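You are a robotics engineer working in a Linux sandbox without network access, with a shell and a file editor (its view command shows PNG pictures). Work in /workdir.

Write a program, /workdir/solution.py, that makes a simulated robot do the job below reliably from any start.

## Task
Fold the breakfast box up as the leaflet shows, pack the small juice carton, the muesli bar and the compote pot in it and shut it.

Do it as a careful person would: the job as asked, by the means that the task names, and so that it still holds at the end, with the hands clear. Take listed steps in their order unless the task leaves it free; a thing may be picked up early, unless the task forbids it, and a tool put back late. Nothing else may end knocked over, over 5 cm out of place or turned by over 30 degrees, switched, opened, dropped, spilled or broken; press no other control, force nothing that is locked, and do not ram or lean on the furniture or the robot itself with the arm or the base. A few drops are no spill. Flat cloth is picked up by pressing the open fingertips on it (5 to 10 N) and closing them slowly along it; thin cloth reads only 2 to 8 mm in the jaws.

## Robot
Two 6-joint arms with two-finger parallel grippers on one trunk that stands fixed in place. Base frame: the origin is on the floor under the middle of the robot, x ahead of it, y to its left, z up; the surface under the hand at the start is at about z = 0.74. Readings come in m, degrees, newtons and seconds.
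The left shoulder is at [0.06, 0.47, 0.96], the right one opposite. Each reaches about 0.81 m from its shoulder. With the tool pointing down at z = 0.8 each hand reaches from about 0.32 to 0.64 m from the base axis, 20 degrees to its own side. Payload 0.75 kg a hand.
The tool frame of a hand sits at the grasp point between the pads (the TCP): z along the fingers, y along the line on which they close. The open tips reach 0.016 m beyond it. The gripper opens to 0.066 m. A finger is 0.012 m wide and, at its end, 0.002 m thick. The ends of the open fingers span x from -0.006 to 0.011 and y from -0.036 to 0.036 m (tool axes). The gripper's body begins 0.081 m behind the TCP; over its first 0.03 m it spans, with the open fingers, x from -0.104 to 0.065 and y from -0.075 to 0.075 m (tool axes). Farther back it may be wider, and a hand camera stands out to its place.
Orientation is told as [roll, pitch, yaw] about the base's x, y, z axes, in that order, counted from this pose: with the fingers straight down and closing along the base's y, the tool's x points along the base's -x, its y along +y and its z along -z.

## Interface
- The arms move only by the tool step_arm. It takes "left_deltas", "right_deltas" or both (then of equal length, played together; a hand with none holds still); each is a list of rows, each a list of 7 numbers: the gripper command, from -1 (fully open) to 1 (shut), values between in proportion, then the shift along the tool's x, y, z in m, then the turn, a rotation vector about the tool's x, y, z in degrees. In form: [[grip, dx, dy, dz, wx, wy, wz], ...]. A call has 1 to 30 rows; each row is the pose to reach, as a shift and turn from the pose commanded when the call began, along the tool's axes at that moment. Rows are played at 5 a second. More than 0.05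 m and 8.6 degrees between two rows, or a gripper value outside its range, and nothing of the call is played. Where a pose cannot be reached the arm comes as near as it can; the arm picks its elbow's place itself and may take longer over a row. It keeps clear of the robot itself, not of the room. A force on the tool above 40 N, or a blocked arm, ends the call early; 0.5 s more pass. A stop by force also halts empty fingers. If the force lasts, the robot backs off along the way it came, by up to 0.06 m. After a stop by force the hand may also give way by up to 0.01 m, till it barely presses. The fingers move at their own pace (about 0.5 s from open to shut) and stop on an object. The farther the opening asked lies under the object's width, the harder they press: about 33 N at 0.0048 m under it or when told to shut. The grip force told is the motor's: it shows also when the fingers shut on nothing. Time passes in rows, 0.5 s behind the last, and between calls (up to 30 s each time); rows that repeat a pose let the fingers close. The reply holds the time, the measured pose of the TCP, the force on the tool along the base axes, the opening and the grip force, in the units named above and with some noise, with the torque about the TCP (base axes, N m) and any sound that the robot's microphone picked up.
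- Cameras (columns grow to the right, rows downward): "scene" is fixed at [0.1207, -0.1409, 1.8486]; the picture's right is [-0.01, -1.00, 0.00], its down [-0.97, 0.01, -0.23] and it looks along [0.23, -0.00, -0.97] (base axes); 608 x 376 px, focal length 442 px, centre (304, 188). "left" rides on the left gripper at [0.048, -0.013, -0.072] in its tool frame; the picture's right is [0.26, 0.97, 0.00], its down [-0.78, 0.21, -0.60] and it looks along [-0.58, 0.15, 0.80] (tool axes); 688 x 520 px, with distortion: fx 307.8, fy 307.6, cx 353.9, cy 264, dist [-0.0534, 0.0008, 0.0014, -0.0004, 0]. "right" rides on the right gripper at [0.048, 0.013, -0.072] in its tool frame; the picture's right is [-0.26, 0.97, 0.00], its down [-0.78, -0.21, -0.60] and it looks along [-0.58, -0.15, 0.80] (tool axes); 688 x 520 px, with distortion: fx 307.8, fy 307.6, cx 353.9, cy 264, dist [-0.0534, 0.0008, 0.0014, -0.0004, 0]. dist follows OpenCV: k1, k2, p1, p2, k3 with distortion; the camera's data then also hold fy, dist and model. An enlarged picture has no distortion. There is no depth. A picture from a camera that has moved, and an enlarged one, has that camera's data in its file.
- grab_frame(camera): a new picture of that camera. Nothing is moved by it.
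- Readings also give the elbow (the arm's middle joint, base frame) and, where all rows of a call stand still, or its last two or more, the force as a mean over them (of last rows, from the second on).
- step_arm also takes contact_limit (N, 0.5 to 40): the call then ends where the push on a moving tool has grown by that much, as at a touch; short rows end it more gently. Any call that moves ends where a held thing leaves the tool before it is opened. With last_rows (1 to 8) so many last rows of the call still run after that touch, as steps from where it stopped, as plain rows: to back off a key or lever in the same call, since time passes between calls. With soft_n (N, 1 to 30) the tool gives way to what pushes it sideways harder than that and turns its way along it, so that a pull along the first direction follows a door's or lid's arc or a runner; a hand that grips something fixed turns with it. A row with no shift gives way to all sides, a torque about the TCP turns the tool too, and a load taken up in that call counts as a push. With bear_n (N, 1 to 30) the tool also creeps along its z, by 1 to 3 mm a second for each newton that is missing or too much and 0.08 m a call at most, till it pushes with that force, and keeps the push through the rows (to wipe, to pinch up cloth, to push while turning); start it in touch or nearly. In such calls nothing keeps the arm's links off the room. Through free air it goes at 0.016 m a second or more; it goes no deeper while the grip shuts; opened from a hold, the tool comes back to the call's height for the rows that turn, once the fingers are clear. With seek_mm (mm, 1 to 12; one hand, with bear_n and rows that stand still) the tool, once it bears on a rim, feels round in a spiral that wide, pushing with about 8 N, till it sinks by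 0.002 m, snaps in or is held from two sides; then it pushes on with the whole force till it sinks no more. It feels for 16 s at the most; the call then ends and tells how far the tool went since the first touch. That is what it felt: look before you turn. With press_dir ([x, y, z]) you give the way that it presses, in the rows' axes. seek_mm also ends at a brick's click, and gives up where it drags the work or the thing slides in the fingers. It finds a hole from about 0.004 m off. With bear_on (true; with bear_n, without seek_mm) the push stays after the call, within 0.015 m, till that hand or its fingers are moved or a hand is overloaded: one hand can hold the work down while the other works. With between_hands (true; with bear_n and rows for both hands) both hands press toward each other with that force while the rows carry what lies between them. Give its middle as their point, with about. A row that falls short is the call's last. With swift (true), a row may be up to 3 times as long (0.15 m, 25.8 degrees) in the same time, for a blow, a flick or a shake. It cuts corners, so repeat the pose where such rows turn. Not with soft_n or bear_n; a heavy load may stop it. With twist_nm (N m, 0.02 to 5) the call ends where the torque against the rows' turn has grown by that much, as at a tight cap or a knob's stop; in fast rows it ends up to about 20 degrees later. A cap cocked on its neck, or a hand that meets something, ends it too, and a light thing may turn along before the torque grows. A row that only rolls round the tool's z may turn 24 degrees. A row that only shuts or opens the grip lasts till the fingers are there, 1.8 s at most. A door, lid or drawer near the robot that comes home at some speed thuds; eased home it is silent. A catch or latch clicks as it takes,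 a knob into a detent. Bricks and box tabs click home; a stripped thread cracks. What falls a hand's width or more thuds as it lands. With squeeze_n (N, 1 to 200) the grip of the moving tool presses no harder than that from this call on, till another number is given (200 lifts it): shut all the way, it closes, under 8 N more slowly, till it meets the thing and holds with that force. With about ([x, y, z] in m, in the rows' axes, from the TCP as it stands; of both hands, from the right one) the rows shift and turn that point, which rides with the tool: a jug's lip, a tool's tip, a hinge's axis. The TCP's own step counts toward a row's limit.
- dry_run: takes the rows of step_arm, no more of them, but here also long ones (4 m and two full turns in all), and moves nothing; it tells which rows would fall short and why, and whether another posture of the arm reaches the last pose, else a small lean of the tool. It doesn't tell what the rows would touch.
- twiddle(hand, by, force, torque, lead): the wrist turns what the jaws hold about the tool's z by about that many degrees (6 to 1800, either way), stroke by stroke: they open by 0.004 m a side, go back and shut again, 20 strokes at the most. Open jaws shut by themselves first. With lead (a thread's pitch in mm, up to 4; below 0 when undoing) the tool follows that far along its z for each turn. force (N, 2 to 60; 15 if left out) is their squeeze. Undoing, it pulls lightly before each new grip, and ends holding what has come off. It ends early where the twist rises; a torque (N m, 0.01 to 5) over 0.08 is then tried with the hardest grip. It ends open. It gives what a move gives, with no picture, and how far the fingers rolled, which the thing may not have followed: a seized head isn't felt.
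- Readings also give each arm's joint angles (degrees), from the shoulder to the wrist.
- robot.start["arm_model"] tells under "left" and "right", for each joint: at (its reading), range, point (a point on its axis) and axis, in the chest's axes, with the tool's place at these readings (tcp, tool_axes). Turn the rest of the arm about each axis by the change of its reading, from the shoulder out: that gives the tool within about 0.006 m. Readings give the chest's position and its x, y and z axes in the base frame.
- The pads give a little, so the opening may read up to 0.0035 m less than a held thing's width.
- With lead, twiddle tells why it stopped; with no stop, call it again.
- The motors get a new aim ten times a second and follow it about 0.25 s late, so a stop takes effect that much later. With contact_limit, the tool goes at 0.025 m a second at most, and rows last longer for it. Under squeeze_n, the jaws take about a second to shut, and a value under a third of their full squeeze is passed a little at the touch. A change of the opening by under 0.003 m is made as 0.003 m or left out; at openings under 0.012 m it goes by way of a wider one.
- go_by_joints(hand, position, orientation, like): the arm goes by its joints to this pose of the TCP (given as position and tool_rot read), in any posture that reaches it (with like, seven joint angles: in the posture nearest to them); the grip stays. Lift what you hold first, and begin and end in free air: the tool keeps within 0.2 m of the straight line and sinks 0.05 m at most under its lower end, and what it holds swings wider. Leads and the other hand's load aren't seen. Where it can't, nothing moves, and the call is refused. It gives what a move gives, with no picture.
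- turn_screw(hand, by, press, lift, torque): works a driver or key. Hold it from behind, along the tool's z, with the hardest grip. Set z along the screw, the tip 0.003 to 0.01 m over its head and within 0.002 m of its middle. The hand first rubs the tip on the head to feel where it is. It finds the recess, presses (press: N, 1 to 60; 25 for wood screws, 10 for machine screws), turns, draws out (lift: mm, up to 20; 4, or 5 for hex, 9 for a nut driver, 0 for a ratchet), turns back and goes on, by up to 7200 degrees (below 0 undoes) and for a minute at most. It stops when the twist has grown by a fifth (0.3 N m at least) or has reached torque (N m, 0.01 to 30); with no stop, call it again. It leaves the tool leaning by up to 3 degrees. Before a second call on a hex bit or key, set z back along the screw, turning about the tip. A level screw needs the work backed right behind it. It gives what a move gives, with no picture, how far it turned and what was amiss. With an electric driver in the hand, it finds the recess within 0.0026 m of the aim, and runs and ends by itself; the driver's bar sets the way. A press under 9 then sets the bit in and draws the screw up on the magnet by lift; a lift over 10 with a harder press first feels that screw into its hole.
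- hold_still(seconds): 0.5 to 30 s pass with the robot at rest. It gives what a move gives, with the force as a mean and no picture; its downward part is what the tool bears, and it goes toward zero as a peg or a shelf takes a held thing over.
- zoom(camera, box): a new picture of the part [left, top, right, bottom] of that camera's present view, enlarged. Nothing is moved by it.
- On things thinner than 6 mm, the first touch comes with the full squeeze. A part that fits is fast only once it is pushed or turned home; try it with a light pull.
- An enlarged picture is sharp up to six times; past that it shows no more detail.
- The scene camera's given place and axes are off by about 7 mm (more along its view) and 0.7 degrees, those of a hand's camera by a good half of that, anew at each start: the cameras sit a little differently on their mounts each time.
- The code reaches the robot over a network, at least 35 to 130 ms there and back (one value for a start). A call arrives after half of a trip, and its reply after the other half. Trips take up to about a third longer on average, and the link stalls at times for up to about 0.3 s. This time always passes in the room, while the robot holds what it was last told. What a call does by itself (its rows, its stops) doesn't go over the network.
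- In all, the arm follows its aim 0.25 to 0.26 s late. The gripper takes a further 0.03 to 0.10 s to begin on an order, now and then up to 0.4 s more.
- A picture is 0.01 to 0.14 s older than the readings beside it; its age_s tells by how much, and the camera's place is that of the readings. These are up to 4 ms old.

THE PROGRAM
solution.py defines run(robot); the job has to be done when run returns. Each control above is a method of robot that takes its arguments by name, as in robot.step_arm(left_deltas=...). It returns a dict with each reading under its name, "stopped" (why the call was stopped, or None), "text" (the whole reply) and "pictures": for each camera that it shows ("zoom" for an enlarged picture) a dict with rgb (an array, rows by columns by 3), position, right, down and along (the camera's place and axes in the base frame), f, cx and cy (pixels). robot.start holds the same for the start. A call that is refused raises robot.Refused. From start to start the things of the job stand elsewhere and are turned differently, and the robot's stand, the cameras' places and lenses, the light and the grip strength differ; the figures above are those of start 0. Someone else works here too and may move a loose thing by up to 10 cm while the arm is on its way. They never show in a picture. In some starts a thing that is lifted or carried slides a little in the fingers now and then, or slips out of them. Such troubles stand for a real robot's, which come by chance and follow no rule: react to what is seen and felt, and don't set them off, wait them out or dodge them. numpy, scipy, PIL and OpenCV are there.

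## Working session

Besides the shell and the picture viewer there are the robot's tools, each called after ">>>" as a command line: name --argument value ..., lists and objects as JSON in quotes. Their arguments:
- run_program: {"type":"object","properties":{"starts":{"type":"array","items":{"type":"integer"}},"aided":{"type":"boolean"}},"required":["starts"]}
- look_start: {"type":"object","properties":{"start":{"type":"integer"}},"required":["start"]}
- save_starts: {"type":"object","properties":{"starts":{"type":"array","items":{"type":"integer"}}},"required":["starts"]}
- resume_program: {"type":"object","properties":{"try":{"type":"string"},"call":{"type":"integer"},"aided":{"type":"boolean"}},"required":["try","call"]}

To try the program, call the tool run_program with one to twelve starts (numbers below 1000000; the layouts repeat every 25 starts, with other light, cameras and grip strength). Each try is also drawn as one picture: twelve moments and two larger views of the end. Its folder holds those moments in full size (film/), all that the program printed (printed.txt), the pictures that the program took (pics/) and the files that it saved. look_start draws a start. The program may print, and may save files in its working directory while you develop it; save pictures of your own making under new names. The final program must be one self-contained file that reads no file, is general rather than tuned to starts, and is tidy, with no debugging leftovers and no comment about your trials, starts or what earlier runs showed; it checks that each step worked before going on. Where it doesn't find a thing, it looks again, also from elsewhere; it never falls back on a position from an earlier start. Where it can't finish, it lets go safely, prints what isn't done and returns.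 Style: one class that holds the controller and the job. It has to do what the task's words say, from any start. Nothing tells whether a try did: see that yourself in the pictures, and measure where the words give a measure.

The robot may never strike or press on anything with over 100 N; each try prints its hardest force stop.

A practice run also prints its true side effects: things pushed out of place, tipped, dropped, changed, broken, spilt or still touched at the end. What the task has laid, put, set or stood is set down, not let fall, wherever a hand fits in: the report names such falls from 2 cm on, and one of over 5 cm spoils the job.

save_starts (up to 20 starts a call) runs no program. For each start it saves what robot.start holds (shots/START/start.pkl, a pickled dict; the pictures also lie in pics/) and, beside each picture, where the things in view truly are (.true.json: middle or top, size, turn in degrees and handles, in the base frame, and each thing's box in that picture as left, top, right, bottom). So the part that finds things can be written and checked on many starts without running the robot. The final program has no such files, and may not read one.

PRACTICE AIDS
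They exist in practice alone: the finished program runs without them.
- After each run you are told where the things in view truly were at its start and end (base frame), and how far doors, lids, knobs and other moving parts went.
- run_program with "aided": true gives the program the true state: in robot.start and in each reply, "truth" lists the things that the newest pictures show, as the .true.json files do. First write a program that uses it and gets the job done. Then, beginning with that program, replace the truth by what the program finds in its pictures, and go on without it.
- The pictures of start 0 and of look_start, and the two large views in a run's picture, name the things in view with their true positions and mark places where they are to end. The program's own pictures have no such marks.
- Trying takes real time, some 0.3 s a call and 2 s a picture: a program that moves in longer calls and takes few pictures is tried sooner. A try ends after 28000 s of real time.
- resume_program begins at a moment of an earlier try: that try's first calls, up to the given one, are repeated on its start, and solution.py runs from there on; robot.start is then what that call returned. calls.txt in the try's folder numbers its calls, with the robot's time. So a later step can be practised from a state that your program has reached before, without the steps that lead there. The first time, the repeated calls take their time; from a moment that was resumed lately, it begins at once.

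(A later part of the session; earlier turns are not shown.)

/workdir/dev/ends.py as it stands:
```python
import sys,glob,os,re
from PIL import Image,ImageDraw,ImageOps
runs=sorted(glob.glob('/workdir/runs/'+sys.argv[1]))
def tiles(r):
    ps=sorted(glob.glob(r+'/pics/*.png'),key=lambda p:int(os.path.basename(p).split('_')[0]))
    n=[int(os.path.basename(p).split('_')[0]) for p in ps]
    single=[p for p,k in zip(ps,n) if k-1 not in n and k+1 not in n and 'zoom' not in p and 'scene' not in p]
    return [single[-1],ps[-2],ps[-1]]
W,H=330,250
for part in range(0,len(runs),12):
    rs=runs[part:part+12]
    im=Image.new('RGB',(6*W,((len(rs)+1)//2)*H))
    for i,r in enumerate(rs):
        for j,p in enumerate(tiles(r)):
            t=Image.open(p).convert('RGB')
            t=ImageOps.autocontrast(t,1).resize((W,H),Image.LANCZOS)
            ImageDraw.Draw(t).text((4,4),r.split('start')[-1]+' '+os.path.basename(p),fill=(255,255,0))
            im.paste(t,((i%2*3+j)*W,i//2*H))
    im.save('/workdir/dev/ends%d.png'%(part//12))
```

View /workdir/dev/ends0.png

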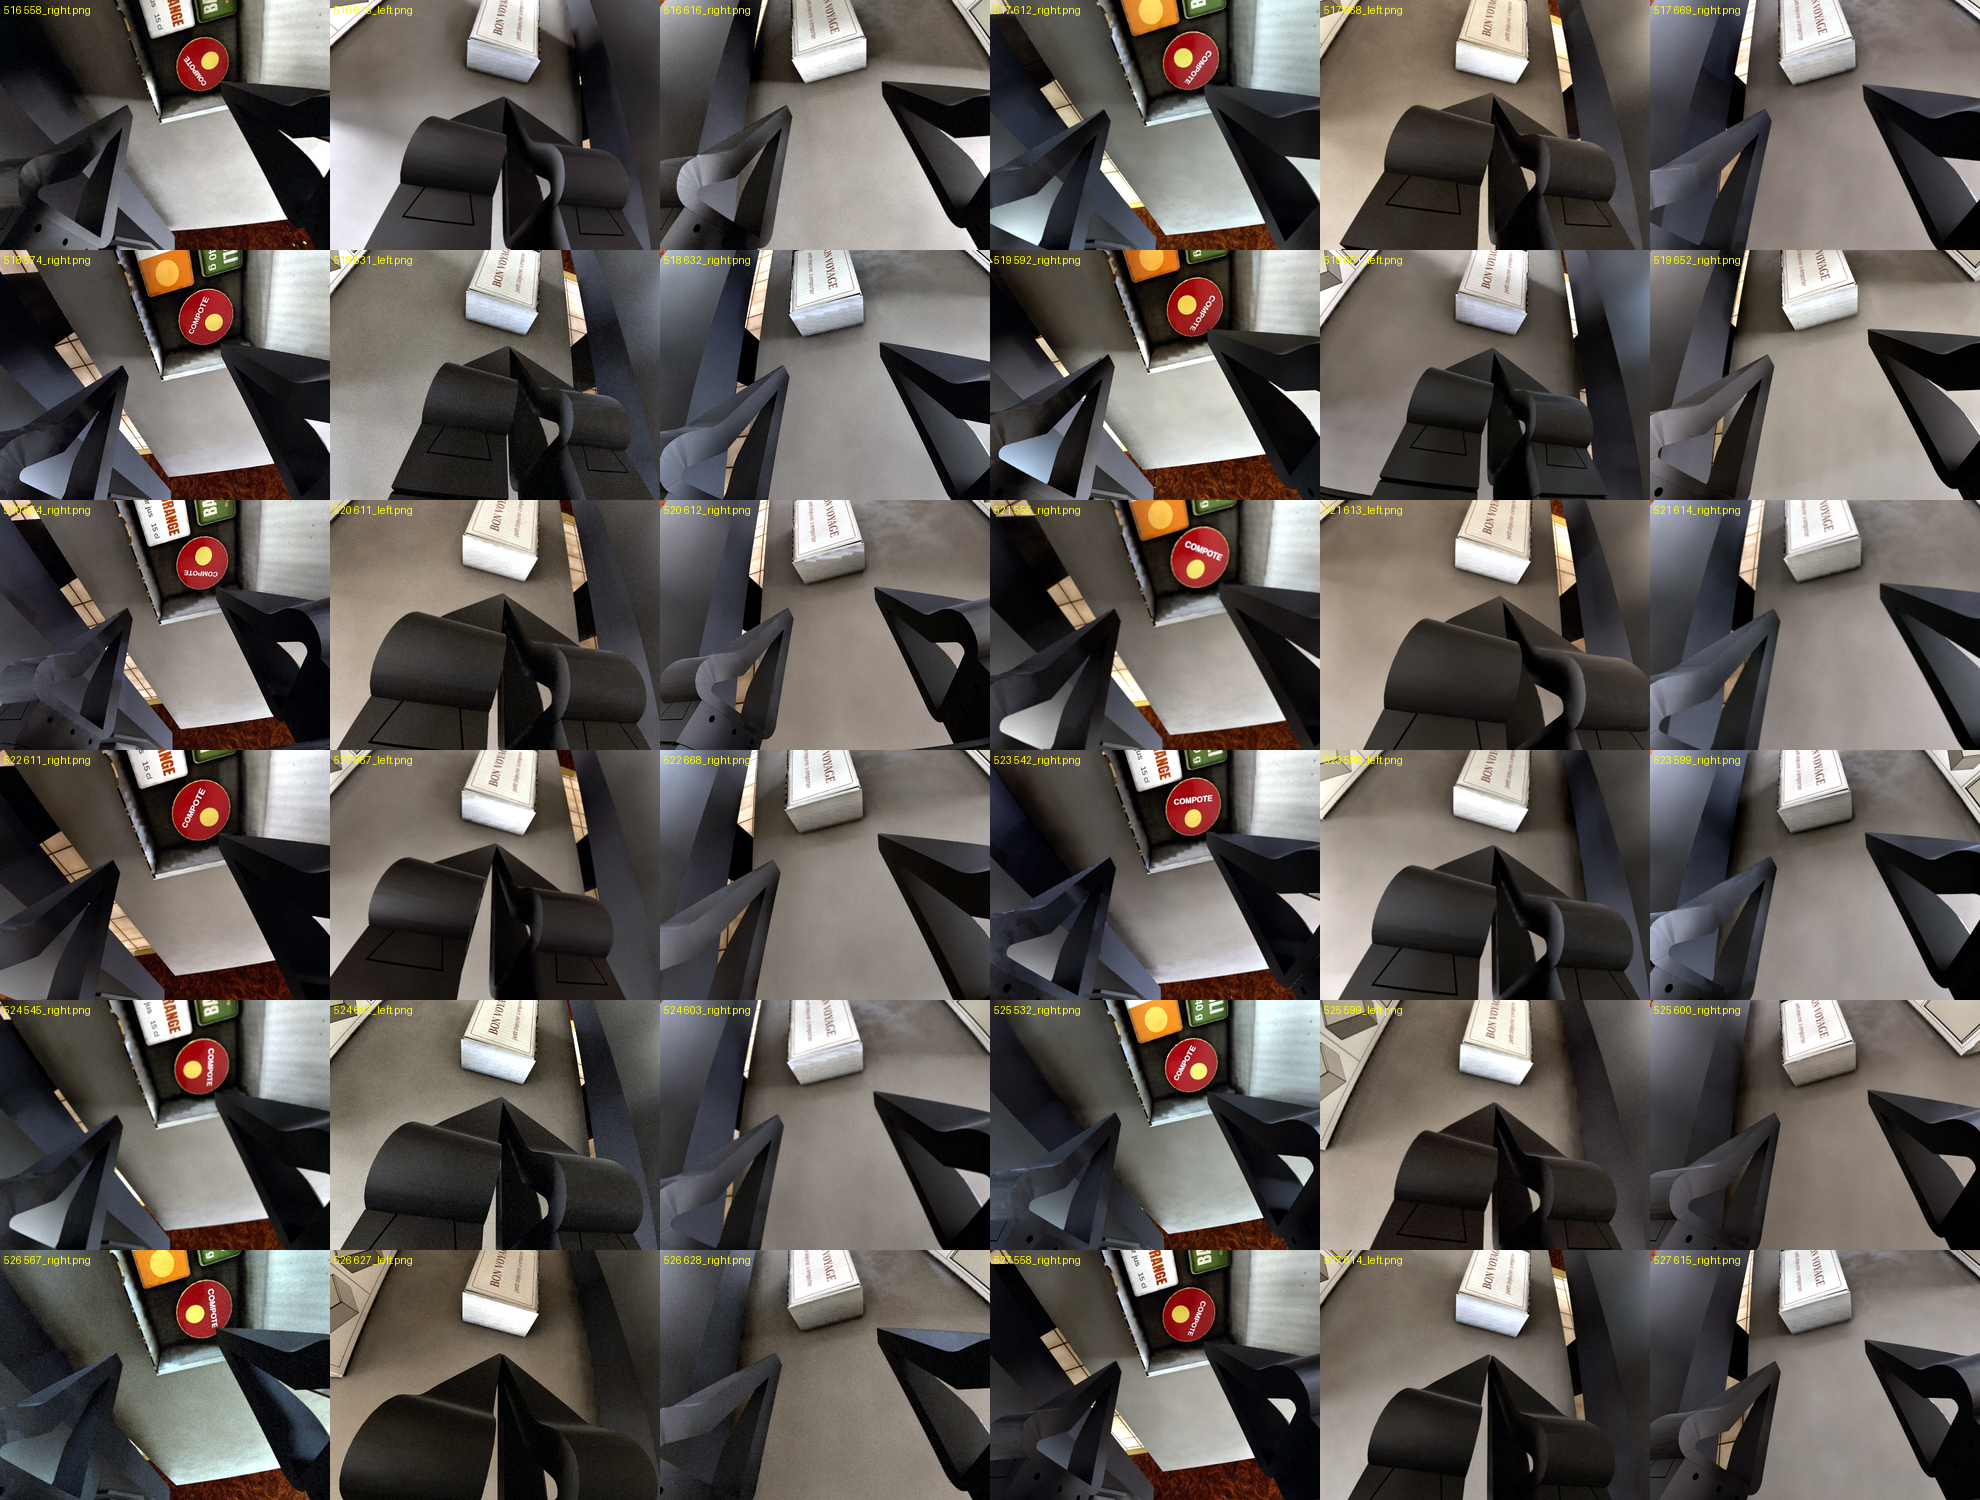

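>>> run_program --starts '[528,529,530,531,532,533,534,535,536,537,538,539]'

```text
start 528: the program ran to its end; ended at 957 s after 551 calls; force stops 0; side effects: none; picture: runs/096_start528/film.png
truly, at the start (base frame, m): breakfast box middle [0.294, -0.183, 0.741], turned -82.0 degrees; small juice carton middle [0.502, -0.345, 0.758], turned 143.0 degrees; breakfast box inside top [0.298, -0.183, 0.742], turned -82.0 degrees; muesli bar middle [0.627, 0.169, 0.749], turned 22.0 degrees; compote pot middle [0.626, -0.331, 0.757], turned -154.0 degrees; breakfast box left wall top middle [0.27, -0.019, 0.741], turned to 0.0 degrees (shut 90.0, open 0.0); breakfast box left inner wall middle [0.266, 0.012, 0.741], turned to 0.0 degrees (shut 90.0, open 0.0); breakfast box left outer wall middle [0.275, -0.05, 0.741], turned to 0.0 degrees (shut 90.0, open 0.0); breakfast box right wall top middle [0.319, -0.348, 0.741], turned to -0.0 degrees (shut 90.0, open 0.0); breakfast box right outer wall middle [0.314, -0.317, 0.741], turned to 0.0 degrees (shut 90.0, open 0.0); breakfast box left back ear middle [0.361, -0.043, 0.741], turned to -0.0 degrees (shut 90.0, open 0.0); breakfast box right inner wall middle [0.323, -0.378, 0.741], turned to -0.0 degrees (shut 90.0, open 0.0); breakfast box right back ear middle [0.398, -0.299, 0.741], turned to 0.0 degrees (shut 90.0, open 0.0); breakfast box left front ear middle [0.191, -0.068, 0.741], turned to 0.0 degrees (shut 90.0, open 0.0); breakfast box right front ear middle [0.228, -0.324, 0.741], turned to -0.0 degrees (shut 90.0, open 0.0); breakfast box right lid wing middle [0.486, -0.276, 0.741], turned to -0.0 degrees (shut 90.0, open 0.0)
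truly, at the end (base frame, m): breakfast box right wall top middle [0.336, -0.121, 0.799], turned to 94.8 degrees (shut 90.0, open 0.0); breakfast box right outer wall middle [0.335, -0.123, 0.77], turned to 89.6 degrees (shut 90.0, open 0.0); breakfast box right inner wall middle [0.336, -0.118, 0.77], turned to 84.4 degrees (shut 90.0, open 0.0); breakfast box left wall top middle [0.356, 0.085, 0.799], turned to 88.1 degrees (shut 90.0, open 0.0); breakfast box left outer wall middle [0.356, 0.088, 0.77], turned to 89.6 degrees (shut 90.0, open 0.0); breakfast box left lid wing middle [0.354, 0.078, 0.775], turned to 93.1 degrees (shut 90.0, open 0.0)
truly, parts that move: breakfast box left wall top turns from 90 (shut) to 0 (open) degrees: 0 at the start, 0 to 103.4 on the way, 88.1 at the end; breakfast box left inner wall turns from 90 (shut) to 0 (open) degrees: 0 at the start, 0 to 106.3 on the way, 91.6 at the end; breakfast box left outer wall turns from 90 (shut) to 0 (open) degrees: 0 at the start, 0 to 90.7 on the way, 89.6 at the end; breakfast box right wall top turns from 90 (shut) to 0 (open) degrees: -0 at the start, -0 to 102.9 on the way, 94.8 at the end; breakfast box right outer wall turns from 90 (shut) to 0 (open) degrees: 0 at the start, 0 to 90.6 on the way, 89.6 at the end; breakfast box left back ear turns from 90 (shut) to 0 (open) degrees: -0 at the start, -18.1 to 163.6 on the way, 89.5 at the end; breakfast box right inner wall turns from 90 (shut) to 0 (open) degrees: -0 at the start, -0 to 104 on the way, 84.4 at the end; breakfast box right back ear turns from 90 (shut) to 0 (open) degrees: 0 at the start, -30.3 to 161.3 on the way, 89.5 at the end
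The box is folded, packed and shut.

start 529: the program ran to its end; ended at 956 s after 567 calls; force stops 0; side effects: none; picture: runs/096_start529/film.png
truly, at the start (base frame, m): breakfast box middle [0.335, 0.023, 0.741], turned -89.0 degrees; small juice carton middle [0.487, -0.243, 0.756], turned 17.0 degrees; breakfast box inside top [0.339, 0.023, 0.742], turned -89.0 degrees; muesli bar middle [0.468, 0.465, 0.749], turned 146.0 degrees; compote pot middle [0.57, -0.087, 0.759], turned -17.0 degrees; breakfast box right outer wall middle [0.337, -0.112, 0.741], turned to 0.0 degrees (shut 90.0, open 0.0); breakfast box right wall top middle [0.337, -0.144, 0.741], turned to -0.0 degrees (shut 90.0, open 0.0); breakfast box right back ear middle [0.423, -0.105, 0.741], turned to 0.0 degrees (shut 90.0, open 0.0); breakfast box right inner wall middle [0.338, -0.174, 0.741], turned to -0.0 degrees (shut 90.0, open 0.0); breakfast box right front ear middle [0.251, -0.108, 0.741], turned to 0.0 degrees (shut 90.0, open 0.0); breakfast box back wall middle [0.422, 0.024, 0.741], turned to 0.0 degrees (shut 90.0, open 0.0); breakfast box front wall middle [0.248, 0.021, 0.741], turned to -0.0 degrees (shut 90.0, open 0.0); breakfast box left wall top middle [0.332, 0.189, 0.741], turned to -0.0 degrees (shut 90.0, open 0.0); breakfast box left inner wall middle [0.332, 0.22, 0.741], turned to -0.0 degrees (shut 90.0, open 0.0); breakfast box left outer wall middle [0.333, 0.158, 0.741], turned to -0.0 degrees (shut 90.0, open 0.0); breakfast box left back ear middle [0.419, 0.153, 0.741], turned to -0.0 degrees (shut 90.0, open 0.0)
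truly, at the end (base frame, m): breakfast box right wall top middle [0.348, -0.126, 0.799], turned to 91.0 degrees (shut 90.0, open 0.0); breakfast box right inner wall middle [0.348, -0.124, 0.77], turned to 89.3 degrees (shut 90.0, open 0.0); breakfast box left wall top middle [0.349, 0.081, 0.799], turned to 88.4 degrees (shut 90.0, open 0.0); breakfast box left outer wall middle [0.349, 0.083, 0.77], turned to 89.6 degrees (shut 90.0, open 0.0)
truly, parts that move: breakfast box right outer wall turns from 90 (shut) to 0 (open) degrees: 0 at the start, 0 to 90.9 on the way, 89.6 at the end; breakfast box right wall top turns from 90 (shut) to 0 (open) degrees: -0 at the start, -0 to 102.8 on the way, 91 at the end; breakfast box right back ear turns from 90 (shut) to 0 (open) degrees: 0 at the start, -30 to 166.2 on the way, 89.5 at the end; breakfast box right inner wall turns from 90 (shut) to 0 (open) degrees: -0 at the start, -0 to 103.8 on the way, 89.3 at the end; breakfast box right front ear turns from 90 (shut) to 0 (open) degrees: 0 at the start, -31.3 to 166.1 on the way, 89.5 at the end; breakfast box back wall turns from 90 (shut) to 0 (open) degrees: 0 at the start, 0 to 148.8 on the way, 91.3 at the end; breakfast box front wall turns from 90 (shut) to 0 (open) degrees: -0 at the start, -0 to 149.4 on the way, 89.1 at the end; breakfast box left wall top turns from 90 (shut) to 0 (open) degrees: -0 at the start, -0 to 103.1 on the way, 88.4 at the end
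The box is folded, packed and shut.

start 530: the program ran to its end; ended at 945 s after 558 calls; force stops 0; side effects: none; picture: runs/096_start530/film.png
truly, at the start (base frame, m): breakfast box middle [0.3, 0.032, 0.741], turned -90.0 degrees; small juice carton middle [0.351, -0.252, 0.756], turned -28.0 degrees; breakfast box inside top [0.304, 0.032, 0.742], turned -90.0 degrees; muesli bar middle [0.462, 0.355, 0.749], turned -30.0 degrees; compote pot middle [0.572, -0.231, 0.757], turned -72.0 degrees; breakfast box left outer wall middle [0.3, 0.167, 0.741], turned to 0.0 degrees (shut 90.0, open 0.0); breakfast box front wall middle [0.213, 0.032, 0.741], turned to 0.0 degrees (shut 90.0, open 0.0); breakfast box left front ear middle [0.214, 0.161, 0.741], turned to -0.0 degrees (shut 90.0, open 0.0); breakfast box left wall top middle [0.3, 0.198, 0.741], turned to 0.0 degrees (shut 90.0, open 0.0); breakfast box right wall top middle [0.3, -0.134, 0.741], turned to 0.0 degrees (shut 90.0, open 0.0); breakfast box right outer wall middle [0.3, -0.103, 0.741], turned to 0.0 degrees (shut 90.0, open 0.0); breakfast box right front ear middle [0.214, -0.097, 0.741], turned to -0.0 degrees (shut 90.0, open 0.0); breakfast box right inner wall middle [0.3, -0.165, 0.741], turned to 0.0 degrees (shut 90.0, open 0.0); breakfast box left back ear middle [0.386, 0.161, 0.741], turned to 0.0 degrees (shut 90.0, open 0.0); breakfast box back wall middle [0.388, 0.032, 0.741], turned to -0.0 degrees (shut 90.0, open 0.0); breakfast box left inner wall middle [0.3, 0.229, 0.741], turned to 0.0 degrees (shut 90.0, open 0.0)
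truly, at the end (base frame, m): breakfast box right wall top middle [0.351, -0.121, 0.799], turned to 95.4 degrees (shut 90.0, open 0.0); breakfast box right outer wall middle [0.351, -0.123, 0.77], turned to 89.6 degrees (shut 90.0, open 0.0); breakfast box right inner wall middle [0.351, -0.118, 0.77], turned to 84.0 degrees (shut 90.0, open 0.0); breakfast box right lid wing middle [0.35, -0.114, 0.775], turned to 91.8 degrees (shut 90.0, open 0.0); breakfast box left wall top middle [0.356, 0.086, 0.799], turned to 88.3 degrees (shut 90.0, open 0.0); breakfast box left outer wall middle [0.356, 0.089, 0.77], turned to 89.6 degrees (shut 90.0, open 0.0)
truly, parts that move: breakfast box left outer wall turns from 90 (shut) to 0 (open) degrees: 0 at the start, 0 to 90.8 on the way, 89.6 at the end; breakfast box front wall turns from 90 (shut) to 0 (open) degrees: 0 at the start, 0 to 148.8 on the way, 89.2 at the end; breakfast box left front ear turns from 90 (shut) to 0 (open) degrees: -0 at the start, -19.3 to 160.3 on the way, 89.5 at the end; breakfast box left wall top turns from 90 (shut) to 0 (open) degrees: 0 at the start, 0 to 103.6 on the way, 88.3 at the end; breakfast box right wall top turns from 90 (shut) to 0 (open) degrees: 0 at the start, 0 to 102.8 on the way, 95.4 at the end; breakfast box right outer wall turns from 90 (shut) to 0 (open) degrees: 0 at the start, 0 to 90.8 on the way, 89.6 at the end; breakfast box right front ear turns from 90 (shut) to 0 (open) degrees: -0 at the start, -29.7 to 165.6 on the way, 89.5 at the end; breakfast box right inner wall turns from 90 (shut) to 0 (open) degrees: 0 at the start, 0 to 106.2 on the way, 84 at the end
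The box is folded, packed and shut.

start 531: the program ran to its end; ended at 926 s after 569 calls; force stops 0; side effects: none; picture: runs/096_start531/film.png
truly, at the start (base frame, m): breakfast box middle [0.354, -0.154, 0.741], turned -63.0 degrees; small juice carton middle [0.335, -0.385, 0.756], turned 165.0 degrees; breakfast box inside top [0.358, -0.152, 0.742], turned -63.0 degrees; muesli bar middle [0.554, 0.323, 0.749], turned -81.0 degrees; compote pot middle [0.743, -0.316, 0.757], turned 107.0 degrees; breakfast box left back ear middle [0.373, 0.0, 0.741], turned to 0.0 degrees (shut 90.0, open 0.0); breakfast box left wall top middle [0.28, -0.005, 0.741], turned to 0.0 degrees (shut 90.0, open 0.0); breakfast box left outer wall middle [0.294, -0.033, 0.741], turned to 0.0 degrees (shut 90.0, open 0.0); breakfast box left inner wall middle [0.266, 0.023, 0.741], turned to 0.0 degrees (shut 90.0, open 0.0); breakfast box right front ear middle [0.335, -0.308, 0.741], turned to -0.0 degrees (shut 90.0, open 0.0); breakfast box left lid wing middle [0.458, 0.031, 0.741], turned to 0.0 degrees (shut 90.0, open 0.0); breakfast box right wall top middle [0.429, -0.303, 0.741], turned to 0.0 degrees (shut 90.0, open 0.0); breakfast box right inner wall middle [0.442, -0.33, 0.741], turned to 0.0 degrees (shut 90.0, open 0.0); breakfast box right outer wall middle [0.415, -0.275, 0.741], turned to 0.0 degrees (shut 90.0, open 0.0); breakfast box left front ear middle [0.22, -0.077, 0.741], turned to -0.0 degrees (shut 90.0, open 0.0); breakfast box back wall middle [0.433, -0.115, 0.741], turned to -0.0 degrees (shut 90.0, open 0.0)
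truly, at the end (base frame, m): breakfast box right wall top middle [0.346, -0.123, 0.799], turned to 95.4 degrees (shut 90.0, open 0.0); breakfast box right front ear middle [0.313, -0.123, 0.769], turned to 89.5 degrees (shut 90.0, open 0.0); breakfast box right outer wall middle [0.346, -0.126, 0.77], turned to 89.6 degrees (shut 90.0, open 0.0); breakfast box right inner wall middle [0.346, -0.121, 0.77], turned to 84.4 degrees (shut 90.0, open 0.0); breakfast box right lid wing middle [0.345, -0.117, 0.775], turned to 90.2 degrees (shut 90.0, open 0.0); breakfast box left wall top middle [0.348, 0.084, 0.799], turned to 89.2 degrees (shut 90.0, open 0.0)
truly, parts that move: breakfast box left back ear turns from 90 (shut) to 0 (open) degrees: 0 at the start, -17.1 to 160.3 on the way, 89.5 at the end; breakfast box left wall top turns from 90 (shut) to 0 (open) degrees: 0 at the start, 0 to 103.4 on the way, 89.2 at the end; breakfast box left outer wall turns from 90 (shut) to 0 (open) degrees: 0 at the start, 0 to 90.8 on the way, 89.6 at the end; breakfast box left inner wall turns from 90 (shut) to 0 (open) degrees: 0 at the start, 0 to 105.3 on the way, 90.5 at the end; breakfast box right front ear turns from 90 (shut) to 0 (open) degrees: -0 at the start, -31 to 159.9 on the way, 89.5 at the end; breakfast box left lid wing turns from 90 (shut) to 0 (open) degrees: 0 at the start, 0 to 172 on the way, 93.2 at the end; breakfast box right wall top turns from 90 (shut) to 0 (open) degrees: 0 at the start, 0 to 103.6 on the way, 95.4 at the end; breakfast box right inner wall turns from 90 (shut) to 0 (open) degrees: 0 at the start, 0 to 103.2 on the way, 84.4 at the end
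The box is folded, packed and shut.

start 532: the program ran to its end; ended at 1061 s after 651 calls; force stops 0; side effects: none; picture: runs/096_start532/film.png
truly, at the start (base frame, m): breakfast box middle [0.323, -0.032, 0.741], turned -117.0 degrees; small juice carton middle [0.563, -0.274, 0.756], turned 167.0 degrees; breakfast box inside top [0.327, -0.034, 0.742], turned -117.0 degrees; muesli bar middle [0.463, 0.267, 0.749], turned -42.0 degrees; compote pot middle [0.67, -0.429, 0.757], turned -180.0 degrees; breakfast box left outer wall middle [0.385, 0.088, 0.741], turned to 0.0 degrees (shut 90.0, open 0.0); breakfast box left front ear middle [0.306, 0.123, 0.741], turned to -0.0 degrees (shut 90.0, open 0.0); breakfast box left wall top middle [0.4, 0.116, 0.741], turned to 0.0 degrees (shut 90.0, open 0.0); breakfast box right lid wing middle [0.424, -0.219, 0.741], turned to 0.0 degrees (shut 90.0, open 0.0); breakfast box left inner wall middle [0.414, 0.143, 0.741], turned to 0.0 degrees (shut 90.0, open 0.0); breakfast box left back ear middle [0.459, 0.043, 0.741], turned to 0.0 degrees (shut 90.0, open 0.0); breakfast box front wall middle [0.246, 0.009, 0.741], turned to 0.0 degrees (shut 90.0, open 0.0); breakfast box right back ear middle [0.34, -0.186, 0.741], turned to 0.0 degrees (shut 90.0, open 0.0); breakfast box back wall middle [0.401, -0.072, 0.741], turned to -0.0 degrees (shut 90.0, open 0.0); breakfast box right inner wall middle [0.232, -0.207, 0.741], turned to 0.0 degrees (shut 90.0, open 0.0); breakfast box right outer wall middle [0.261, -0.151, 0.741], turned to 0.0 degrees (shut 90.0, open 0.0)
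truly, at the end (base frame, m): breakfast box right wall top middle [0.358, -0.131, 0.799], turned to 91.8 degrees (shut 90.0, open 0.0); breakfast box right inner wall middle [0.358, -0.129, 0.77], turned to 88.5 degrees (shut 90.0, open 0.0); breakfast box left wall top middle [0.358, 0.076, 0.799], turned to 88.0 degrees (shut 90.0, open 0.0)
truly, parts that move: breakfast box left outer wall turns from 90 (shut) to 0 (open) degrees: 0 at the start, 0 to 90.6 on the way, 89.6 at the end; breakfast box left front ear turns from 90 (shut) to 0 (open) degrees: -0 at the start, -14.5 to 157.2 on the way, 89.5 at the end; breakfast box left wall top turns from 90 (shut) to 0 (open) degrees: 0 at the start, 0 to 103.3 on the way, 88 at the end; breakfast box right lid wing turns from 90 (shut) to 0 (open) degrees: 0 at the start, 0 to 172 on the way, 91.1 at the end; breakfast box left inner wall turns from 90 (shut) to 0 (open) degrees: 0 at the start, 0 to 106.7 on the way, 91.7 at the end; breakfast box left back ear turns from 90 (shut) to 0 (open) degrees: 0 at the start, -16.2 to 158.1 on the way, 89.5 at the end; breakfast box front wall turns from 90 (shut) to 0 (open) degrees: 0 at the start, 0 to 146.6 on the way, 89.1 at the end; breakfast box right back ear turns from 90 (shut) to 0 (open) degrees: 0 at the start, -28.1 to 163.8 on the way, 89.5 at the end
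Trouble: the box does not look as it should
The box is folded, packed and shut.

start 533: the program ran to its end; ended at 910 s after 562 calls; force stops 0; side effects: none; picture: runs/096_start533/film.png
truly, at the start (base frame, m): breakfast box middle [0.269, -0.105, 0.741], turned -74.0 degrees; small juice carton middle [0.612, -0.299, 0.756], turned 104.0 degrees; breakfast box inside top [0.272, -0.104, 0.742], turned -74.0 degrees; muesli bar middle [0.388, 0.269, 0.749], turned -109.0 degrees; compote pot middle [0.403, -0.304, 0.758], turned -133.0 degrees; breakfast box left back ear middle [0.316, 0.042, 0.741], turned to 0.0 degrees (shut 90.0, open 0.0); breakfast box left lid wing middle [0.406, 0.057, 0.741], turned to 0.0 degrees (shut 90.0, open 0.0); breakfast box left outer wall middle [0.232, 0.025, 0.741], turned to 0.0 degrees (shut 90.0, open 0.0); breakfast box left wall top middle [0.224, 0.055, 0.741], turned to -0.0 degrees (shut 90.0, open 0.0); breakfast box left inner wall middle [0.215, 0.084, 0.741], turned to -0.0 degrees (shut 90.0, open 0.0); breakfast box back wall middle [0.353, -0.082, 0.741], turned to 0.0 degrees (shut 90.0, open 0.0); breakfast box lid middle [0.436, -0.058, 0.741], turned to 0.0 degrees (shut 90.0, open 0.0); breakfast box right inner wall middle [0.322, -0.295, 0.741], turned to -0.0 degrees (shut 90.0, open 0.0); breakfast box tuck flap middle [0.516, -0.036, 0.741], turned to -0.0 degrees (shut 90.0, open 0.0); breakfast box right wall top middle [0.314, -0.266, 0.741], turned to -0.0 degrees (shut 90.0, open 0.0); breakfast box right back ear middle [0.386, -0.207, 0.741], turned to 0.0 degrees (shut 90.0, open 0.0)
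truly, at the end (base frame, m): breakfast box right wall top middle [0.35, -0.12, 0.799], turned to 95.4 degrees (shut 90.0, open 0.0); breakfast box right outer wall middle [0.35, -0.122, 0.77], turned to 89.6 degrees (shut 90.0, open 0.0); breakfast box right inner wall middle [0.35, -0.117, 0.77], turned to 84.3 degrees (shut 90.0, open 0.0); breakfast box right lid wing middle [0.348, -0.114, 0.775], turned to 88.5 degrees (shut 90.0, open 0.0); breakfast box left wall top middle [0.352, 0.088, 0.799], turned to 88.7 degrees (shut 90.0, open 0.0); breakfast box left outer wall middle [0.352, 0.09, 0.77], turned to 89.6 degrees (shut 90.0, open 0.0)
truly, parts that move: breakfast box left back ear turns from 90 (shut) to 0 (open) degrees: 0 at the start, -19.4 to 159.6 on the way, 89.5 at the end; breakfast box left lid wing turns from 90 (shut) to 0 (open) degrees: 0 at the start, 0 to 172 on the way, 95 at the end; breakfast box left outer wall turns from 90 (shut) to 0 (open) degrees: 0 at the start, 0 to 90.9 on the way, 89.6 at the end; breakfast box left wall top turns from 90 (shut) to 0 (open) degrees: -0 at the start, -0 to 103.1 on the way, 88.7 at the end; breakfast box left inner wall turns from 90 (shut) to 0 (open) degrees: -0 at the start, -0 to 107.9 on the way, 91 at the end; breakfast box back wall turns from 90 (shut) to 0 (open) degrees: 0 at the start, 0 to 149.2 on the way, 91.3 at the end; breakfast box lid turns from 90 (shut) to 0 (open) degrees: 0 at the start, -64.8 to 90.8 on the way, 90.8 at the end; breakfast box right inner wall turns from 90 (shut) to 0 (open) degrees: -0 at the start, -0 to 104.1 on the way, 84.3 at the end
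The box is folded, packed and shut.

start 534: the program ran to its end; ended at 985 s after 613 calls; force stops 0; side effects: none; picture: runs/096_start534/film.png
truly, at the start (base frame, m): breakfast box middle [0.387, -0.212, 0.741], turned -123.0 degrees; small juice carton middle [0.415, -0.454, 0.758], turned 42.0 degrees; breakfast box inside top [0.39, -0.214, 0.742], turned -123.0 degrees; muesli bar middle [0.445, 0.283, 0.749], turned 50.0 degrees; compote pot middle [0.567, -0.319, 0.759], turned -83.0 degrees; breakfast box right outer wall middle [0.313, -0.325, 0.741], turned to 0.0 degrees (shut 90.0, open 0.0); breakfast box right wall top middle [0.296, -0.351, 0.741], turned to 0.0 degrees (shut 90.0, open 0.0); breakfast box right back ear middle [0.388, -0.367, 0.741], turned to 0.0 degrees (shut 90.0, open 0.0); breakfast box right inner wall middle [0.279, -0.377, 0.741], turned to 0.0 degrees (shut 90.0, open 0.0); breakfast box right front ear middle [0.244, -0.273, 0.741], turned to -0.0 degrees (shut 90.0, open 0.0); breakfast box left front ear middle [0.385, -0.057, 0.741], turned to -0.0 degrees (shut 90.0, open 0.0); breakfast box back wall middle [0.46, -0.26, 0.741], turned to -0.0 degrees (shut 90.0, open 0.0); breakfast box right lid wing middle [0.469, -0.408, 0.741], turned to -0.0 degrees (shut 90.0, open 0.0); breakfast box front wall middle [0.313, -0.164, 0.741], turned to 0.0 degrees (shut 90.0, open 0.0); breakfast box lid middle [0.532, -0.307, 0.741], turned to 0.0 degrees (shut 90.0, open 0.0); breakfast box left outer wall middle [0.46, -0.099, 0.741], turned to -0.0 degrees (shut 90.0, open 0.0)
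truly, at the end (base frame, m): breakfast box right wall top middle [0.347, -0.123, 0.799], turned to 94.2 degrees (shut 90.0, open 0.0); breakfast box right outer wall middle [0.347, -0.125, 0.77], turned to 89.6 degrees (shut 90.0, open 0.0); breakfast box right inner wall middle [0.347, -0.121, 0.77], turned to 86.0 degrees (shut 90.0, open 0.0); breakfast box right lid wing middle [0.346, -0.116, 0.775], turned to 91.3 degrees (shut 90.0, open 0.0); breakfast box left wall top middle [0.349, 0.084, 0.799], turned to 88.6 degrees (shut 90.0, open 0.0); breakfast box left outer wall middle [0.349, 0.087, 0.77], turned to 89.6 degrees (shut 90.0, open 0.0)
truly, parts that move: breakfast box right outer wall turns from 90 (shut) to 0 (open) degrees: 0 at the start, 0 to 90.8 on the way, 89.6 at the end; breakfast box right wall top turns from 90 (shut) to 0 (open) degrees: 0 at the start, 0 to 103.1 on the way, 94.2 at the end; breakfast box right back ear turns from 90 (shut) to 0 (open) degrees: 0 at the start, -28.3 to 167.9 on the way, 89.5 at the end; breakfast box right inner wall turns from 90 (shut) to 0 (open) degrees: 0 at the start, 0 to 106.8 on the way, 86 at the end; breakfast box right front ear turns from 90 (shut) to 0 (open) degrees: -0 at the start, -29.2 to 162.2 on the way, 89.5 at the end; breakfast box left front ear turns from 90 (shut) to 0 (open) degrees: -0 at the start, -15.4 to 163.9 on the way, 89.5 at the end; breakfast box back wall turns from 90 (shut) to 0 (open) degrees: -0 at the start, -0 to 148.1 on the way, 90.9 at the end; breakfast box right lid wing turns from 90 (shut) to 0 (open) degrees: -0 at the start, -0 to 172 on the way, 91.3 at the end
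Trouble: stopped in row 3 (right hand): the held thing left the tool; the commanded pose is now the measured one
The box is folded, packed and shut.

start 535: the program ran to its end; ended at 965 s after 581 calls; force stops 0; side effects: none; picture: runs/096_start535/film.png
truly, at the start (base frame, m): breakfast box middle [0.277, 0.073, 0.741], turned -76.0 degrees; small juice carton middle [0.581, -0.082, 0.756], turned -20.0 degrees; breakfast box inside top [0.281, 0.074, 0.742], turned -76.0 degrees; muesli bar middle [0.334, 0.384, 0.749], turned -160.0 degrees; compote pot middle [0.579, -0.272, 0.757], turned -10.0 degrees; breakfast box left back ear middle [0.329, 0.219, 0.741], turned to 0.0 degrees (shut 90.0, open 0.0); breakfast box left lid wing middle [0.419, 0.231, 0.741], turned to 0.0 degrees (shut 90.0, open 0.0); breakfast box back wall middle [0.362, 0.094, 0.741], turned to -0.0 degrees (shut 90.0, open 0.0); breakfast box right wall top middle [0.317, -0.088, 0.741], turned to 0.0 degrees (shut 90.0, open 0.0); breakfast box right inner wall middle [0.325, -0.118, 0.741], turned to 0.0 degrees (shut 90.0, open 0.0); breakfast box left outer wall middle [0.244, 0.204, 0.741], turned to 0.0 degrees (shut 90.0, open 0.0); breakfast box right outer wall middle [0.309, -0.058, 0.741], turned to 0.0 degrees (shut 90.0, open 0.0); breakfast box lid middle [0.446, 0.115, 0.741], turned to -0.0 degrees (shut 90.0, open 0.0); breakfast box left wall top middle [0.237, 0.234, 0.741], turned to 0.0 degrees (shut 90.0, open 0.0); breakfast box right back ear middle [0.391, -0.032, 0.741], turned to 0.0 degrees (shut 90.0, open 0.0); breakfast box left inner wall middle [0.229, 0.264, 0.741], turned to 0.0 degrees (shut 90.0, open 0.0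)
truly, at the end (base frame, m): breakfast box right wall top middle [0.353, -0.128, 0.799], turned to 93.7 degrees (shut 90.0, open 0.0); breakfast box right outer wall middle [0.353, -0.131, 0.77], turned to 89.6 degrees (shut 90.0, open 0.0); breakfast box right inner wall middle [0.353, -0.126, 0.77], turned to 86.5 degrees (shut 90.0, open 0.0); breakfast box right lid wing middle [0.351, -0.122, 0.775], turned to 91.5 degrees (shut 90.0, open 0.0); breakfast box left wall top middle [0.35, 0.079, 0.799], turned to 89.5 degrees (shut 90.0, open 0.0)
truly, parts that move: breakfast box left back ear turns from 90 (shut) to 0 (open) degrees: 0 at the start, -17.1 to 157.7 on the way, 89.5 at the end; breakfast box left lid wing turns from 90 (shut) to 0 (open) degrees: 0 at the start, 0 to 172 on the way, 89.4 at the end; breakfast box back wall turns from 90 (shut) to 0 (open) degrees: -0 at the start, -0 to 147.8 on the way, 91.3 at the end; breakfast box right wall top turns from 90 (shut) to 0 (open) degrees: 0 at the start, 0 to 103.4 on the way, 93.7 at the end; breakfast box right inner wall turns from 90 (shut) to 0 (open) degrees: 0 at the start, 0 to 104.4 on the way, 86.5 at the end; breakfast box left outer wall turns from 90 (shut) to 0 (open) degrees: 0 at the start, 0 to 90.9 on the way, 89.6 at the end; breakfast box right outer wall turns from 90 (shut) to 0 (open) degrees: 0 at the start, 0 to 90.6 on the way, 89.6 at the end; breakfast box lid turns from 90 (shut) to 0 (open) degrees: -0 at the start, -64.1 to 90.8 on the way, 90.8 at the end
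The box is folded, packed and shut.

start 536: the program ran to its end; ended at 969 s after 594 calls; force stops 0; side effects: none; picture: runs/096_start536/film.png
truly, at the start (base frame, m): breakfast box middle [0.369, 0.012, 0.741], turned -58.0 degrees; small juice carton middle [0.333, -0.324, 0.756], turned -178.0 degrees; breakfast box inside top [0.372, 0.014, 0.742], turned -58.0 degrees; muesli bar middle [0.46, 0.474, 0.749], turned -7.0 degrees; compote pot middle [0.57, -0.23, 0.757], turned -2.0 degrees; breakfast box left outer wall middle [0.297, 0.126, 0.741], turned to 0.0 degrees (shut 90.0, open 0.0); breakfast box left back ear middle [0.373, 0.167, 0.741], turned to 0.0 degrees (shut 90.0, open 0.0); breakfast box left wall top middle [0.28, 0.153, 0.741], turned to 0.0 degrees (shut 90.0, open 0.0); breakfast box left inner wall middle [0.264, 0.179, 0.741], turned to 0.0 degrees (shut 90.0, open 0.0); breakfast box left front ear middle [0.227, 0.076, 0.741], turned to -0.0 degrees (shut 90.0, open 0.0); breakfast box back wall middle [0.443, 0.058, 0.741], turned to -0.0 degrees (shut 90.0, open 0.0); breakfast box right front ear middle [0.365, -0.143, 0.741], turned to -0.0 degrees (shut 90.0, open 0.0); breakfast box left lid wing middle [0.454, 0.206, 0.741], turned to 0.0 degrees (shut 90.0, open 0.0); breakfast box front wall middle [0.295, -0.035, 0.741], turned to 0.0 degrees (shut 90.0, open 0.0); breakfast box lid middle [0.516, 0.104, 0.741], turned to -0.0 degrees (shut 90.0, open 0.0); breakfast box right outer wall middle [0.441, -0.103, 0.741], turned to 0.0 degrees (shut 90.0, open 0.0)
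truly, at the end (base frame, m): breakfast box right wall top middle [0.358, -0.12, 0.799], turned to 94.8 degrees (shut 90.0, open 0.0); breakfast box right outer wall middle [0.358, -0.123, 0.77], turned to 89.6 degrees (shut 90.0, open 0.0); breakfast box right inner wall middle [0.358, -0.118, 0.77], turned to 85.4 degrees (shut 90.0, open 0.0); breakfast box right lid wing middle [0.357, -0.114, 0.775], turned to 90.9 degrees (shut 90.0, open 0.0); breakfast box left wall top middle [0.358, 0.087, 0.799], turned to 88.4 degrees (shut 90.0, open 0.0); breakfast box left outer wall middle [0.358, 0.089, 0.77], turned to 89.6 degrees (shut 90.0, open 0.0); breakfast box left inner wall middle [0.358, 0.084, 0.771], turned to 91.3 degrees (shut 90.0, open 0.0)
truly, parts that move: breakfast box left outer wall turns from 90 (shut) to 0 (open) degrees: 0 at the start, 0 to 90.8 on the way, 89.6 at the end; breakfast box left back ear turns from 90 (shut) to 0 (open) degrees: 0 at the start, -19.2 to 161.6 on the way, 89.5 at the end; breakfast box left wall top turns from 90 (shut) to 0 (open) degrees: 0 at the start, 0 to 102.9 on the way, 88.4 at the end; breakfast box left inner wall turns from 90 (shut) to 0 (open) degrees: 0 at the start, 0 to 106.4 on the way, 91.3 at the end; breakfast box left front ear turns from 90 (shut) to 0 (open) degrees: -0 at the start, -16.1 to 161.2 on the way, 89.5 at the end; breakfast box back wall turns from 90 (shut) to 0 (open) degrees: -0 at the start, -0 to 149 on the way, 91 at the end; breakfast box right front ear turns from 90 (shut) to 0 (open) degrees: -0 at the start, -30 to 156.3 on the way, 89.5 at the end; breakfast box left lid wing turns from 90 (shut) to 0 (open) degrees: 0 at the start, 0 to 172 on the way, 90.7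 at the end
Trouble: the juice is not where it was seen
The box is folded, packed and shut.

start 537: the program ran to its end; ended at 971 s after 596 calls; force stops 0; side effects: none; picture: runs/096_start537/film.png
truly, at the start (base frame, m): breakfast box middle [0.276, -0.142, 0.741], turned -125.0 degrees; small juice carton middle [0.281, -0.406, 0.756], turned 172.0 degrees; breakfast box inside top [0.279, -0.145, 0.742], turned -125.0 degrees; muesli bar middle [0.434, 0.272, 0.749], turned -119.0 degrees; compote pot middle [0.42, -0.362, 0.759], turned 168.0 degrees; breakfast box left front ear middle [0.281, 0.013, 0.741], turned to -0.0 degrees (shut 90.0, open 0.0); breakfast box left outer wall middle [0.354, -0.032, 0.741], turned to -0.0 degrees (shut 90.0, open 0.0); breakfast box left wall top middle [0.372, -0.007, 0.741], turned to -0.0 degrees (shut 90.0, open 0.0); breakfast box front wall middle [0.205, -0.092, 0.741], turned to 0.0 degrees (shut 90.0, open 0.0); breakfast box left inner wall middle [0.39, 0.018, 0.741], turned to -0.0 degrees (shut 90.0, open 0.0); breakfast box right back ear middle [0.271, -0.298, 0.741], turned to 0.0 degrees (shut 90.0, open 0.0); breakfast box right lid wing middle [0.35, -0.342, 0.741], turned to 0.0 degrees (shut 90.0, open 0.0); breakfast box left back ear middle [0.421, -0.087, 0.741], turned to 0.0 degrees (shut 90.0, open 0.0); breakfast box right wall top middle [0.179, -0.278, 0.741], turned to -0.0 degrees (shut 90.0, open 0.0); breakfast box right inner wall middle [0.162, -0.303, 0.741], turned to -0.0 degrees (shut 90.0, open 0.0); breakfast box right outer wall middle [0.198, -0.252, 0.741], turned to 0.0 degrees (shut 90.0, open 0.0)
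truly, at the end (base frame, m): breakfast box right wall top middle [0.34, -0.118, 0.799], turned to 89.6 degrees (shut 90.0, open 0.0); breakfast box right front ear middle [0.307, -0.117, 0.769], turned to 89.5 degrees (shut 90.0, open 0.0); breakfast box right outer wall middle [0.34, -0.12, 0.77], turned to 89.5 degrees (shut 90.0, open 0.0); breakfast box right inner wall middle [0.34, -0.115, 0.77], turned to 89.8 degrees (shut 90.0, open 0.0); breakfast box right lid wing middle [0.339, -0.112, 0.775], turned to 88.9 degrees (shut 90.0, open 0.0); breakfast box left wall top middle [0.346, 0.089, 0.799], turned to 89.3 degrees (shut 90.0, open 0.0); breakfast box left outer wall middle [0.346, 0.092, 0.77], turned to 89.6 degrees (shut 90.0, open 0.0); breakfast box left inner wall middle [0.346, 0.087, 0.77], turned to 90.4 degrees (shut 90.0, open 0.0)
truly, parts that move: breakfast box left front ear turns from 90 (shut) to 0 (open) degrees: -0 at the start, -18.1 to 156.1 on the way, 89.5 at the end; breakfast box left outer wall turns from 90 (shut) to 0 (open) degrees: -0 at the start, -0 to 90.9 on the way, 89.6 at the end; breakfast box left wall top turns from 90 (shut) to 0 (open) degrees: -0 at the start, -0 to 102.1 on the way, 89.3 at the end; breakfast box front wall turns from 90 (shut) to 0 (open) degrees: 0 at the start, 0 to 149.1 on the way, 89.1 at the end; breakfast box left inner wall turns from 90 (shut) to 0 (open) degrees: -0 at the start, -0 to 103.3 on the way, 90.4 at the end; breakfast box right back ear turns from 90 (shut) to 0 (open) degrees: 0 at the start, -30.2 to 165.8 on the way, 89.5 at the end; breakfast box right lid wing turns from 90 (shut) to 0 (open) degrees: 0 at the start, 0 to 172 on the way, 88.9 at the end; breakfast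 box left back ear turns from 90 (shut) to 0 (open) degrees: 0 at the start, -17.8 to 162.2 on the way, 89.5 at the end
Trouble: the juice is not where it was seen
The box is folded, packed and shut.

start 538: the program ran to its end; ended at 971 s after 608 calls; force stops 0; side effects: none; picture: runs/096_start538/film.png
truly, at the start (base frame, m): breakfast box middle [0.252, -0.005, 0.741], turned -120.0 degrees; small juice carton middle [0.6, -0.286, 0.756], turned -121.0 degrees; breakfast box inside top [0.255, -0.007, 0.742], turned -120.0 degrees; muesli bar middle [0.463, 0.339, 0.749], turned 82.0 degrees; compote pot middle [0.464, -0.227, 0.759], turned 115.0 degrees; breakfast box left outer wall middle [0.32, 0.112, 0.741], turned to -0.0 degrees (shut 90.0, open 0.0); breakfast box left wall top middle [0.336, 0.139, 0.741], turned to -0.0 degrees (shut 90.0, open 0.0); breakfast box left back ear middle [0.391, 0.063, 0.741], turned to -0.0 degrees (shut 90.0, open 0.0); breakfast box left inner wall middle [0.351, 0.165, 0.741], turned to -0.0 degrees (shut 90.0, open 0.0); breakfast box left front ear middle [0.243, 0.15, 0.741], turned to -0.0 degrees (shut 90.0, open 0.0); breakfast box back wall middle [0.327, -0.049, 0.741], turned to -0.0 degrees (shut 90.0, open 0.0); breakfast box right lid wing middle [0.343, -0.197, 0.741], turned to 0.0 degrees (shut 90.0, open 0.0); breakfast box left lid wing middle [0.464, 0.009, 0.741], turned to -0.0 degrees (shut 90.0, open 0.0); breakfast box right back ear middle [0.261, -0.16, 0.741], turned to 0.0 degrees (shut 90.0, open 0.0); breakfast box front wall middle [0.177, 0.039, 0.741], turned to 0.0 degrees (shut 90.0, open 0.0); breakfast box lid middle [0.402, -0.093, 0.741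], turned to 0.0 degrees (shut 90.0, open 0.0)
truly, at the end (base frame, m): breakfast box right wall top middle [0.348, -0.125, 0.799], turned to 94.7 degrees (shut 90.0, open 0.0); breakfast box right outer wall middle [0.348, -0.127, 0.77], turned to 89.6 degrees (shut 90.0, open 0.0); breakfast box right inner wall middle [0.348, -0.122, 0.77], turned to 84.5 degrees (shut 90.0, open 0.0); breakfast box left wall top middle [0.348, 0.083, 0.799], turned to 88.3 degrees (shut 90.0, open 0.0); breakfast box left outer wall middle [0.348, 0.085, 0.77], turned to 89.6 degrees (shut 90.0, open 0.0)
truly, parts that move: breakfast box left outer wall turns from 90 (shut) to 0 (open) degrees: -0 at the start, -0 to 90.9 on the way, 89.6 at the end; breakfast box left wall top turns from 90 (shut) to 0 (open) degrees: -0 at the start, -0 to 103.2 on the way, 88.3 at the end; breakfast box left back ear turns from 90 (shut) to 0 (open) degrees: -0 at the start, -16.2 to 157.7 on the way, 89.5 at the end; breakfast box left inner wall turns from 90 (shut) to 0 (open) degrees: -0 at the start, -0 to 107.6 on the way, 91.5 at the end; breakfast box left front ear turns from 90 (shut) to 0 (open) degrees: -0 at the start, -17.8 to 159.6 on the way, 89.5 at the end; breakfast box back wall turns from 90 (shut) to 0 (open) degrees: -0 at the start, -0 to 147.7 on the way, 91.2 at the end; breakfast box right lid wing turns from 90 (shut) to 0 (open) degrees: 0 at the start, 0 to 172 on the way, 91.9 at the end; breakfast box left lid wing turns from 90 (shut) to 0 (open) degrees: -0 at the start, -0 to 172 on the way, 89 at the end
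The box is folded, packed and shut.

start 539: the program ran to its end; ended at 965 s after 595 calls; force stops 0; side effects: none; picture: runs/096_start539/film.png
truly, at the start (base frame, m): breakfast box middle [0.292, 0.058, 0.741], turned -88.0 degrees; small juice carton middle [0.486, -0.257, 0.756], turned 114.0 degrees; breakfast box inside top [0.296, 0.058, 0.742], turned -88.0 degrees; muesli bar middle [0.459, 0.269, 0.749], turned 77.0 degrees; compote pot middle [0.666, -0.156, 0.757], turned 39.0 degrees; breakfast box right inner wall middle [0.299, -0.139, 0.741], turned to 0.0 degrees (shut 90.0, open 0.0); breakfast box right back ear middle [0.383, -0.069, 0.741], turned to 0.0 degrees (shut 90.0, open 0.0); breakfast box right wall top middle [0.298, -0.108, 0.741], turned to 0.0 degrees (shut 90.0, open 0.0); breakfast box right outer wall middle [0.297, -0.077, 0.741], turned to 0.0 degrees (shut 90.0, open 0.0); breakfast box right lid wing middle [0.472, -0.056, 0.741], turned to 0.0 degrees (shut 90.0, open 0.0); breakfast box right front ear middle [0.211, -0.074, 0.741], turned to -0.0 degrees (shut 90.0, open 0.0); breakfast box left back ear middle [0.374, 0.19, 0.741], turned to 0.0 degrees (shut 90.0, open 0.0); breakfast box left outer wall middle [0.288, 0.193, 0.741], turned to 0.0 degrees (shut 90.0, open 0.0); breakfast box left wall top middle [0.287, 0.224, 0.741], turned to 0.0 degrees (shut 90.0, open 0.0); breakfast box back wall middle [0.38, 0.061, 0.741], turned to -0.0 degrees (shut 90.0, open 0.0); breakfast box left inner wall middle [0.286, 0.255, 0.741], turned to 0.0 degrees (shut 90.0, open 0.0)
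truly, at the end (base frame, m): breakfast box right wall top middle [0.354, -0.123, 0.799], turned to 95.4 degrees (shut 90.0, open 0.0); breakfast box right outer wall middle [0.354, -0.125, 0.77], turned to 89.6 degrees (shut 90.0, open 0.0); breakfast box right inner wall middle [0.354, -0.12, 0.77], turned to 84.0 degrees (shut 90.0, open 0.0); breakfast box left wall top middle [0.353, 0.084, 0.799], turned to 89.4 degrees (shut 90.0, open 0.0); breakfast box left outer wall middle [0.353, 0.087, 0.77], turned to 89.6 degrees (shut 90.0, open 0.0)
truly, parts that move: breakfast box right inner wall turns from 90 (shut) to 0 (open) degrees: 0 at the start, 0 to 106.6 on the way, 84 at the end; breakfast box right back ear turns from 90 (shut) to 0 (open) degrees: 0 at the start, -29 to 164.9 on the way, 89.5 at the end; breakfast box right wall top turns from 90 (shut) to 0 (open) degrees: 0 at the start, 0 to 102.8 on the way, 95.4 at the end; breakfast box right outer wall turns from 90 (shut) to 0 (open) degrees: 0 at the start, 0 to 90.5 on the way, 89.6 at the end; breakfast box right lid wing turns from 90 (shut) to 0 (open) degrees: 0 at the start, 0 to 172 on the way, 91 at the end; breakfast box right front ear turns from 90 (shut) to 0 (open) degrees: -0 at the start, -28.4 to 158 on the way, 89.5 at the end; breakfast box left back ear turns from 90 (shut) to 0 (open) degrees: 0 at the start, -17.3 to 160 on the way, 89.5 at the end; breakfast box left outer wall turns from 90 (shut) to 0 (open) degrees: 0 at the start, 0 to 90.9 on the way, 89.6 at the end
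The box is folded, packed and shut.
```

```bash
cd /workdir; python dev/ends.py '096*'; cmp solution.py dev/final_095.py && echo same; cat runs/096*/printed.txt
```

```text
same
The box is folded, packed and shut.
The box is folded, packed and shut.
The box is folded, packed and shut.
The box is folded, packed and shut.
Trouble: the box does not look as it should
The box is folded, packed and shut.
The box is folded, packed and shut.
Trouble: stopped in row 3 (right hand): the held thing left the tool; the commanded pose is now the measured one
The box is folded, packed and shut.
The box is folded, packed and shut.
Trouble: the juice is not where it was seen
The box is folded, packed and shut.
Trouble: the juice is not where it was seen
The box is folded, packed and shut.
The box is folded, packed and shut.
The box is folded, packed and shut.
```

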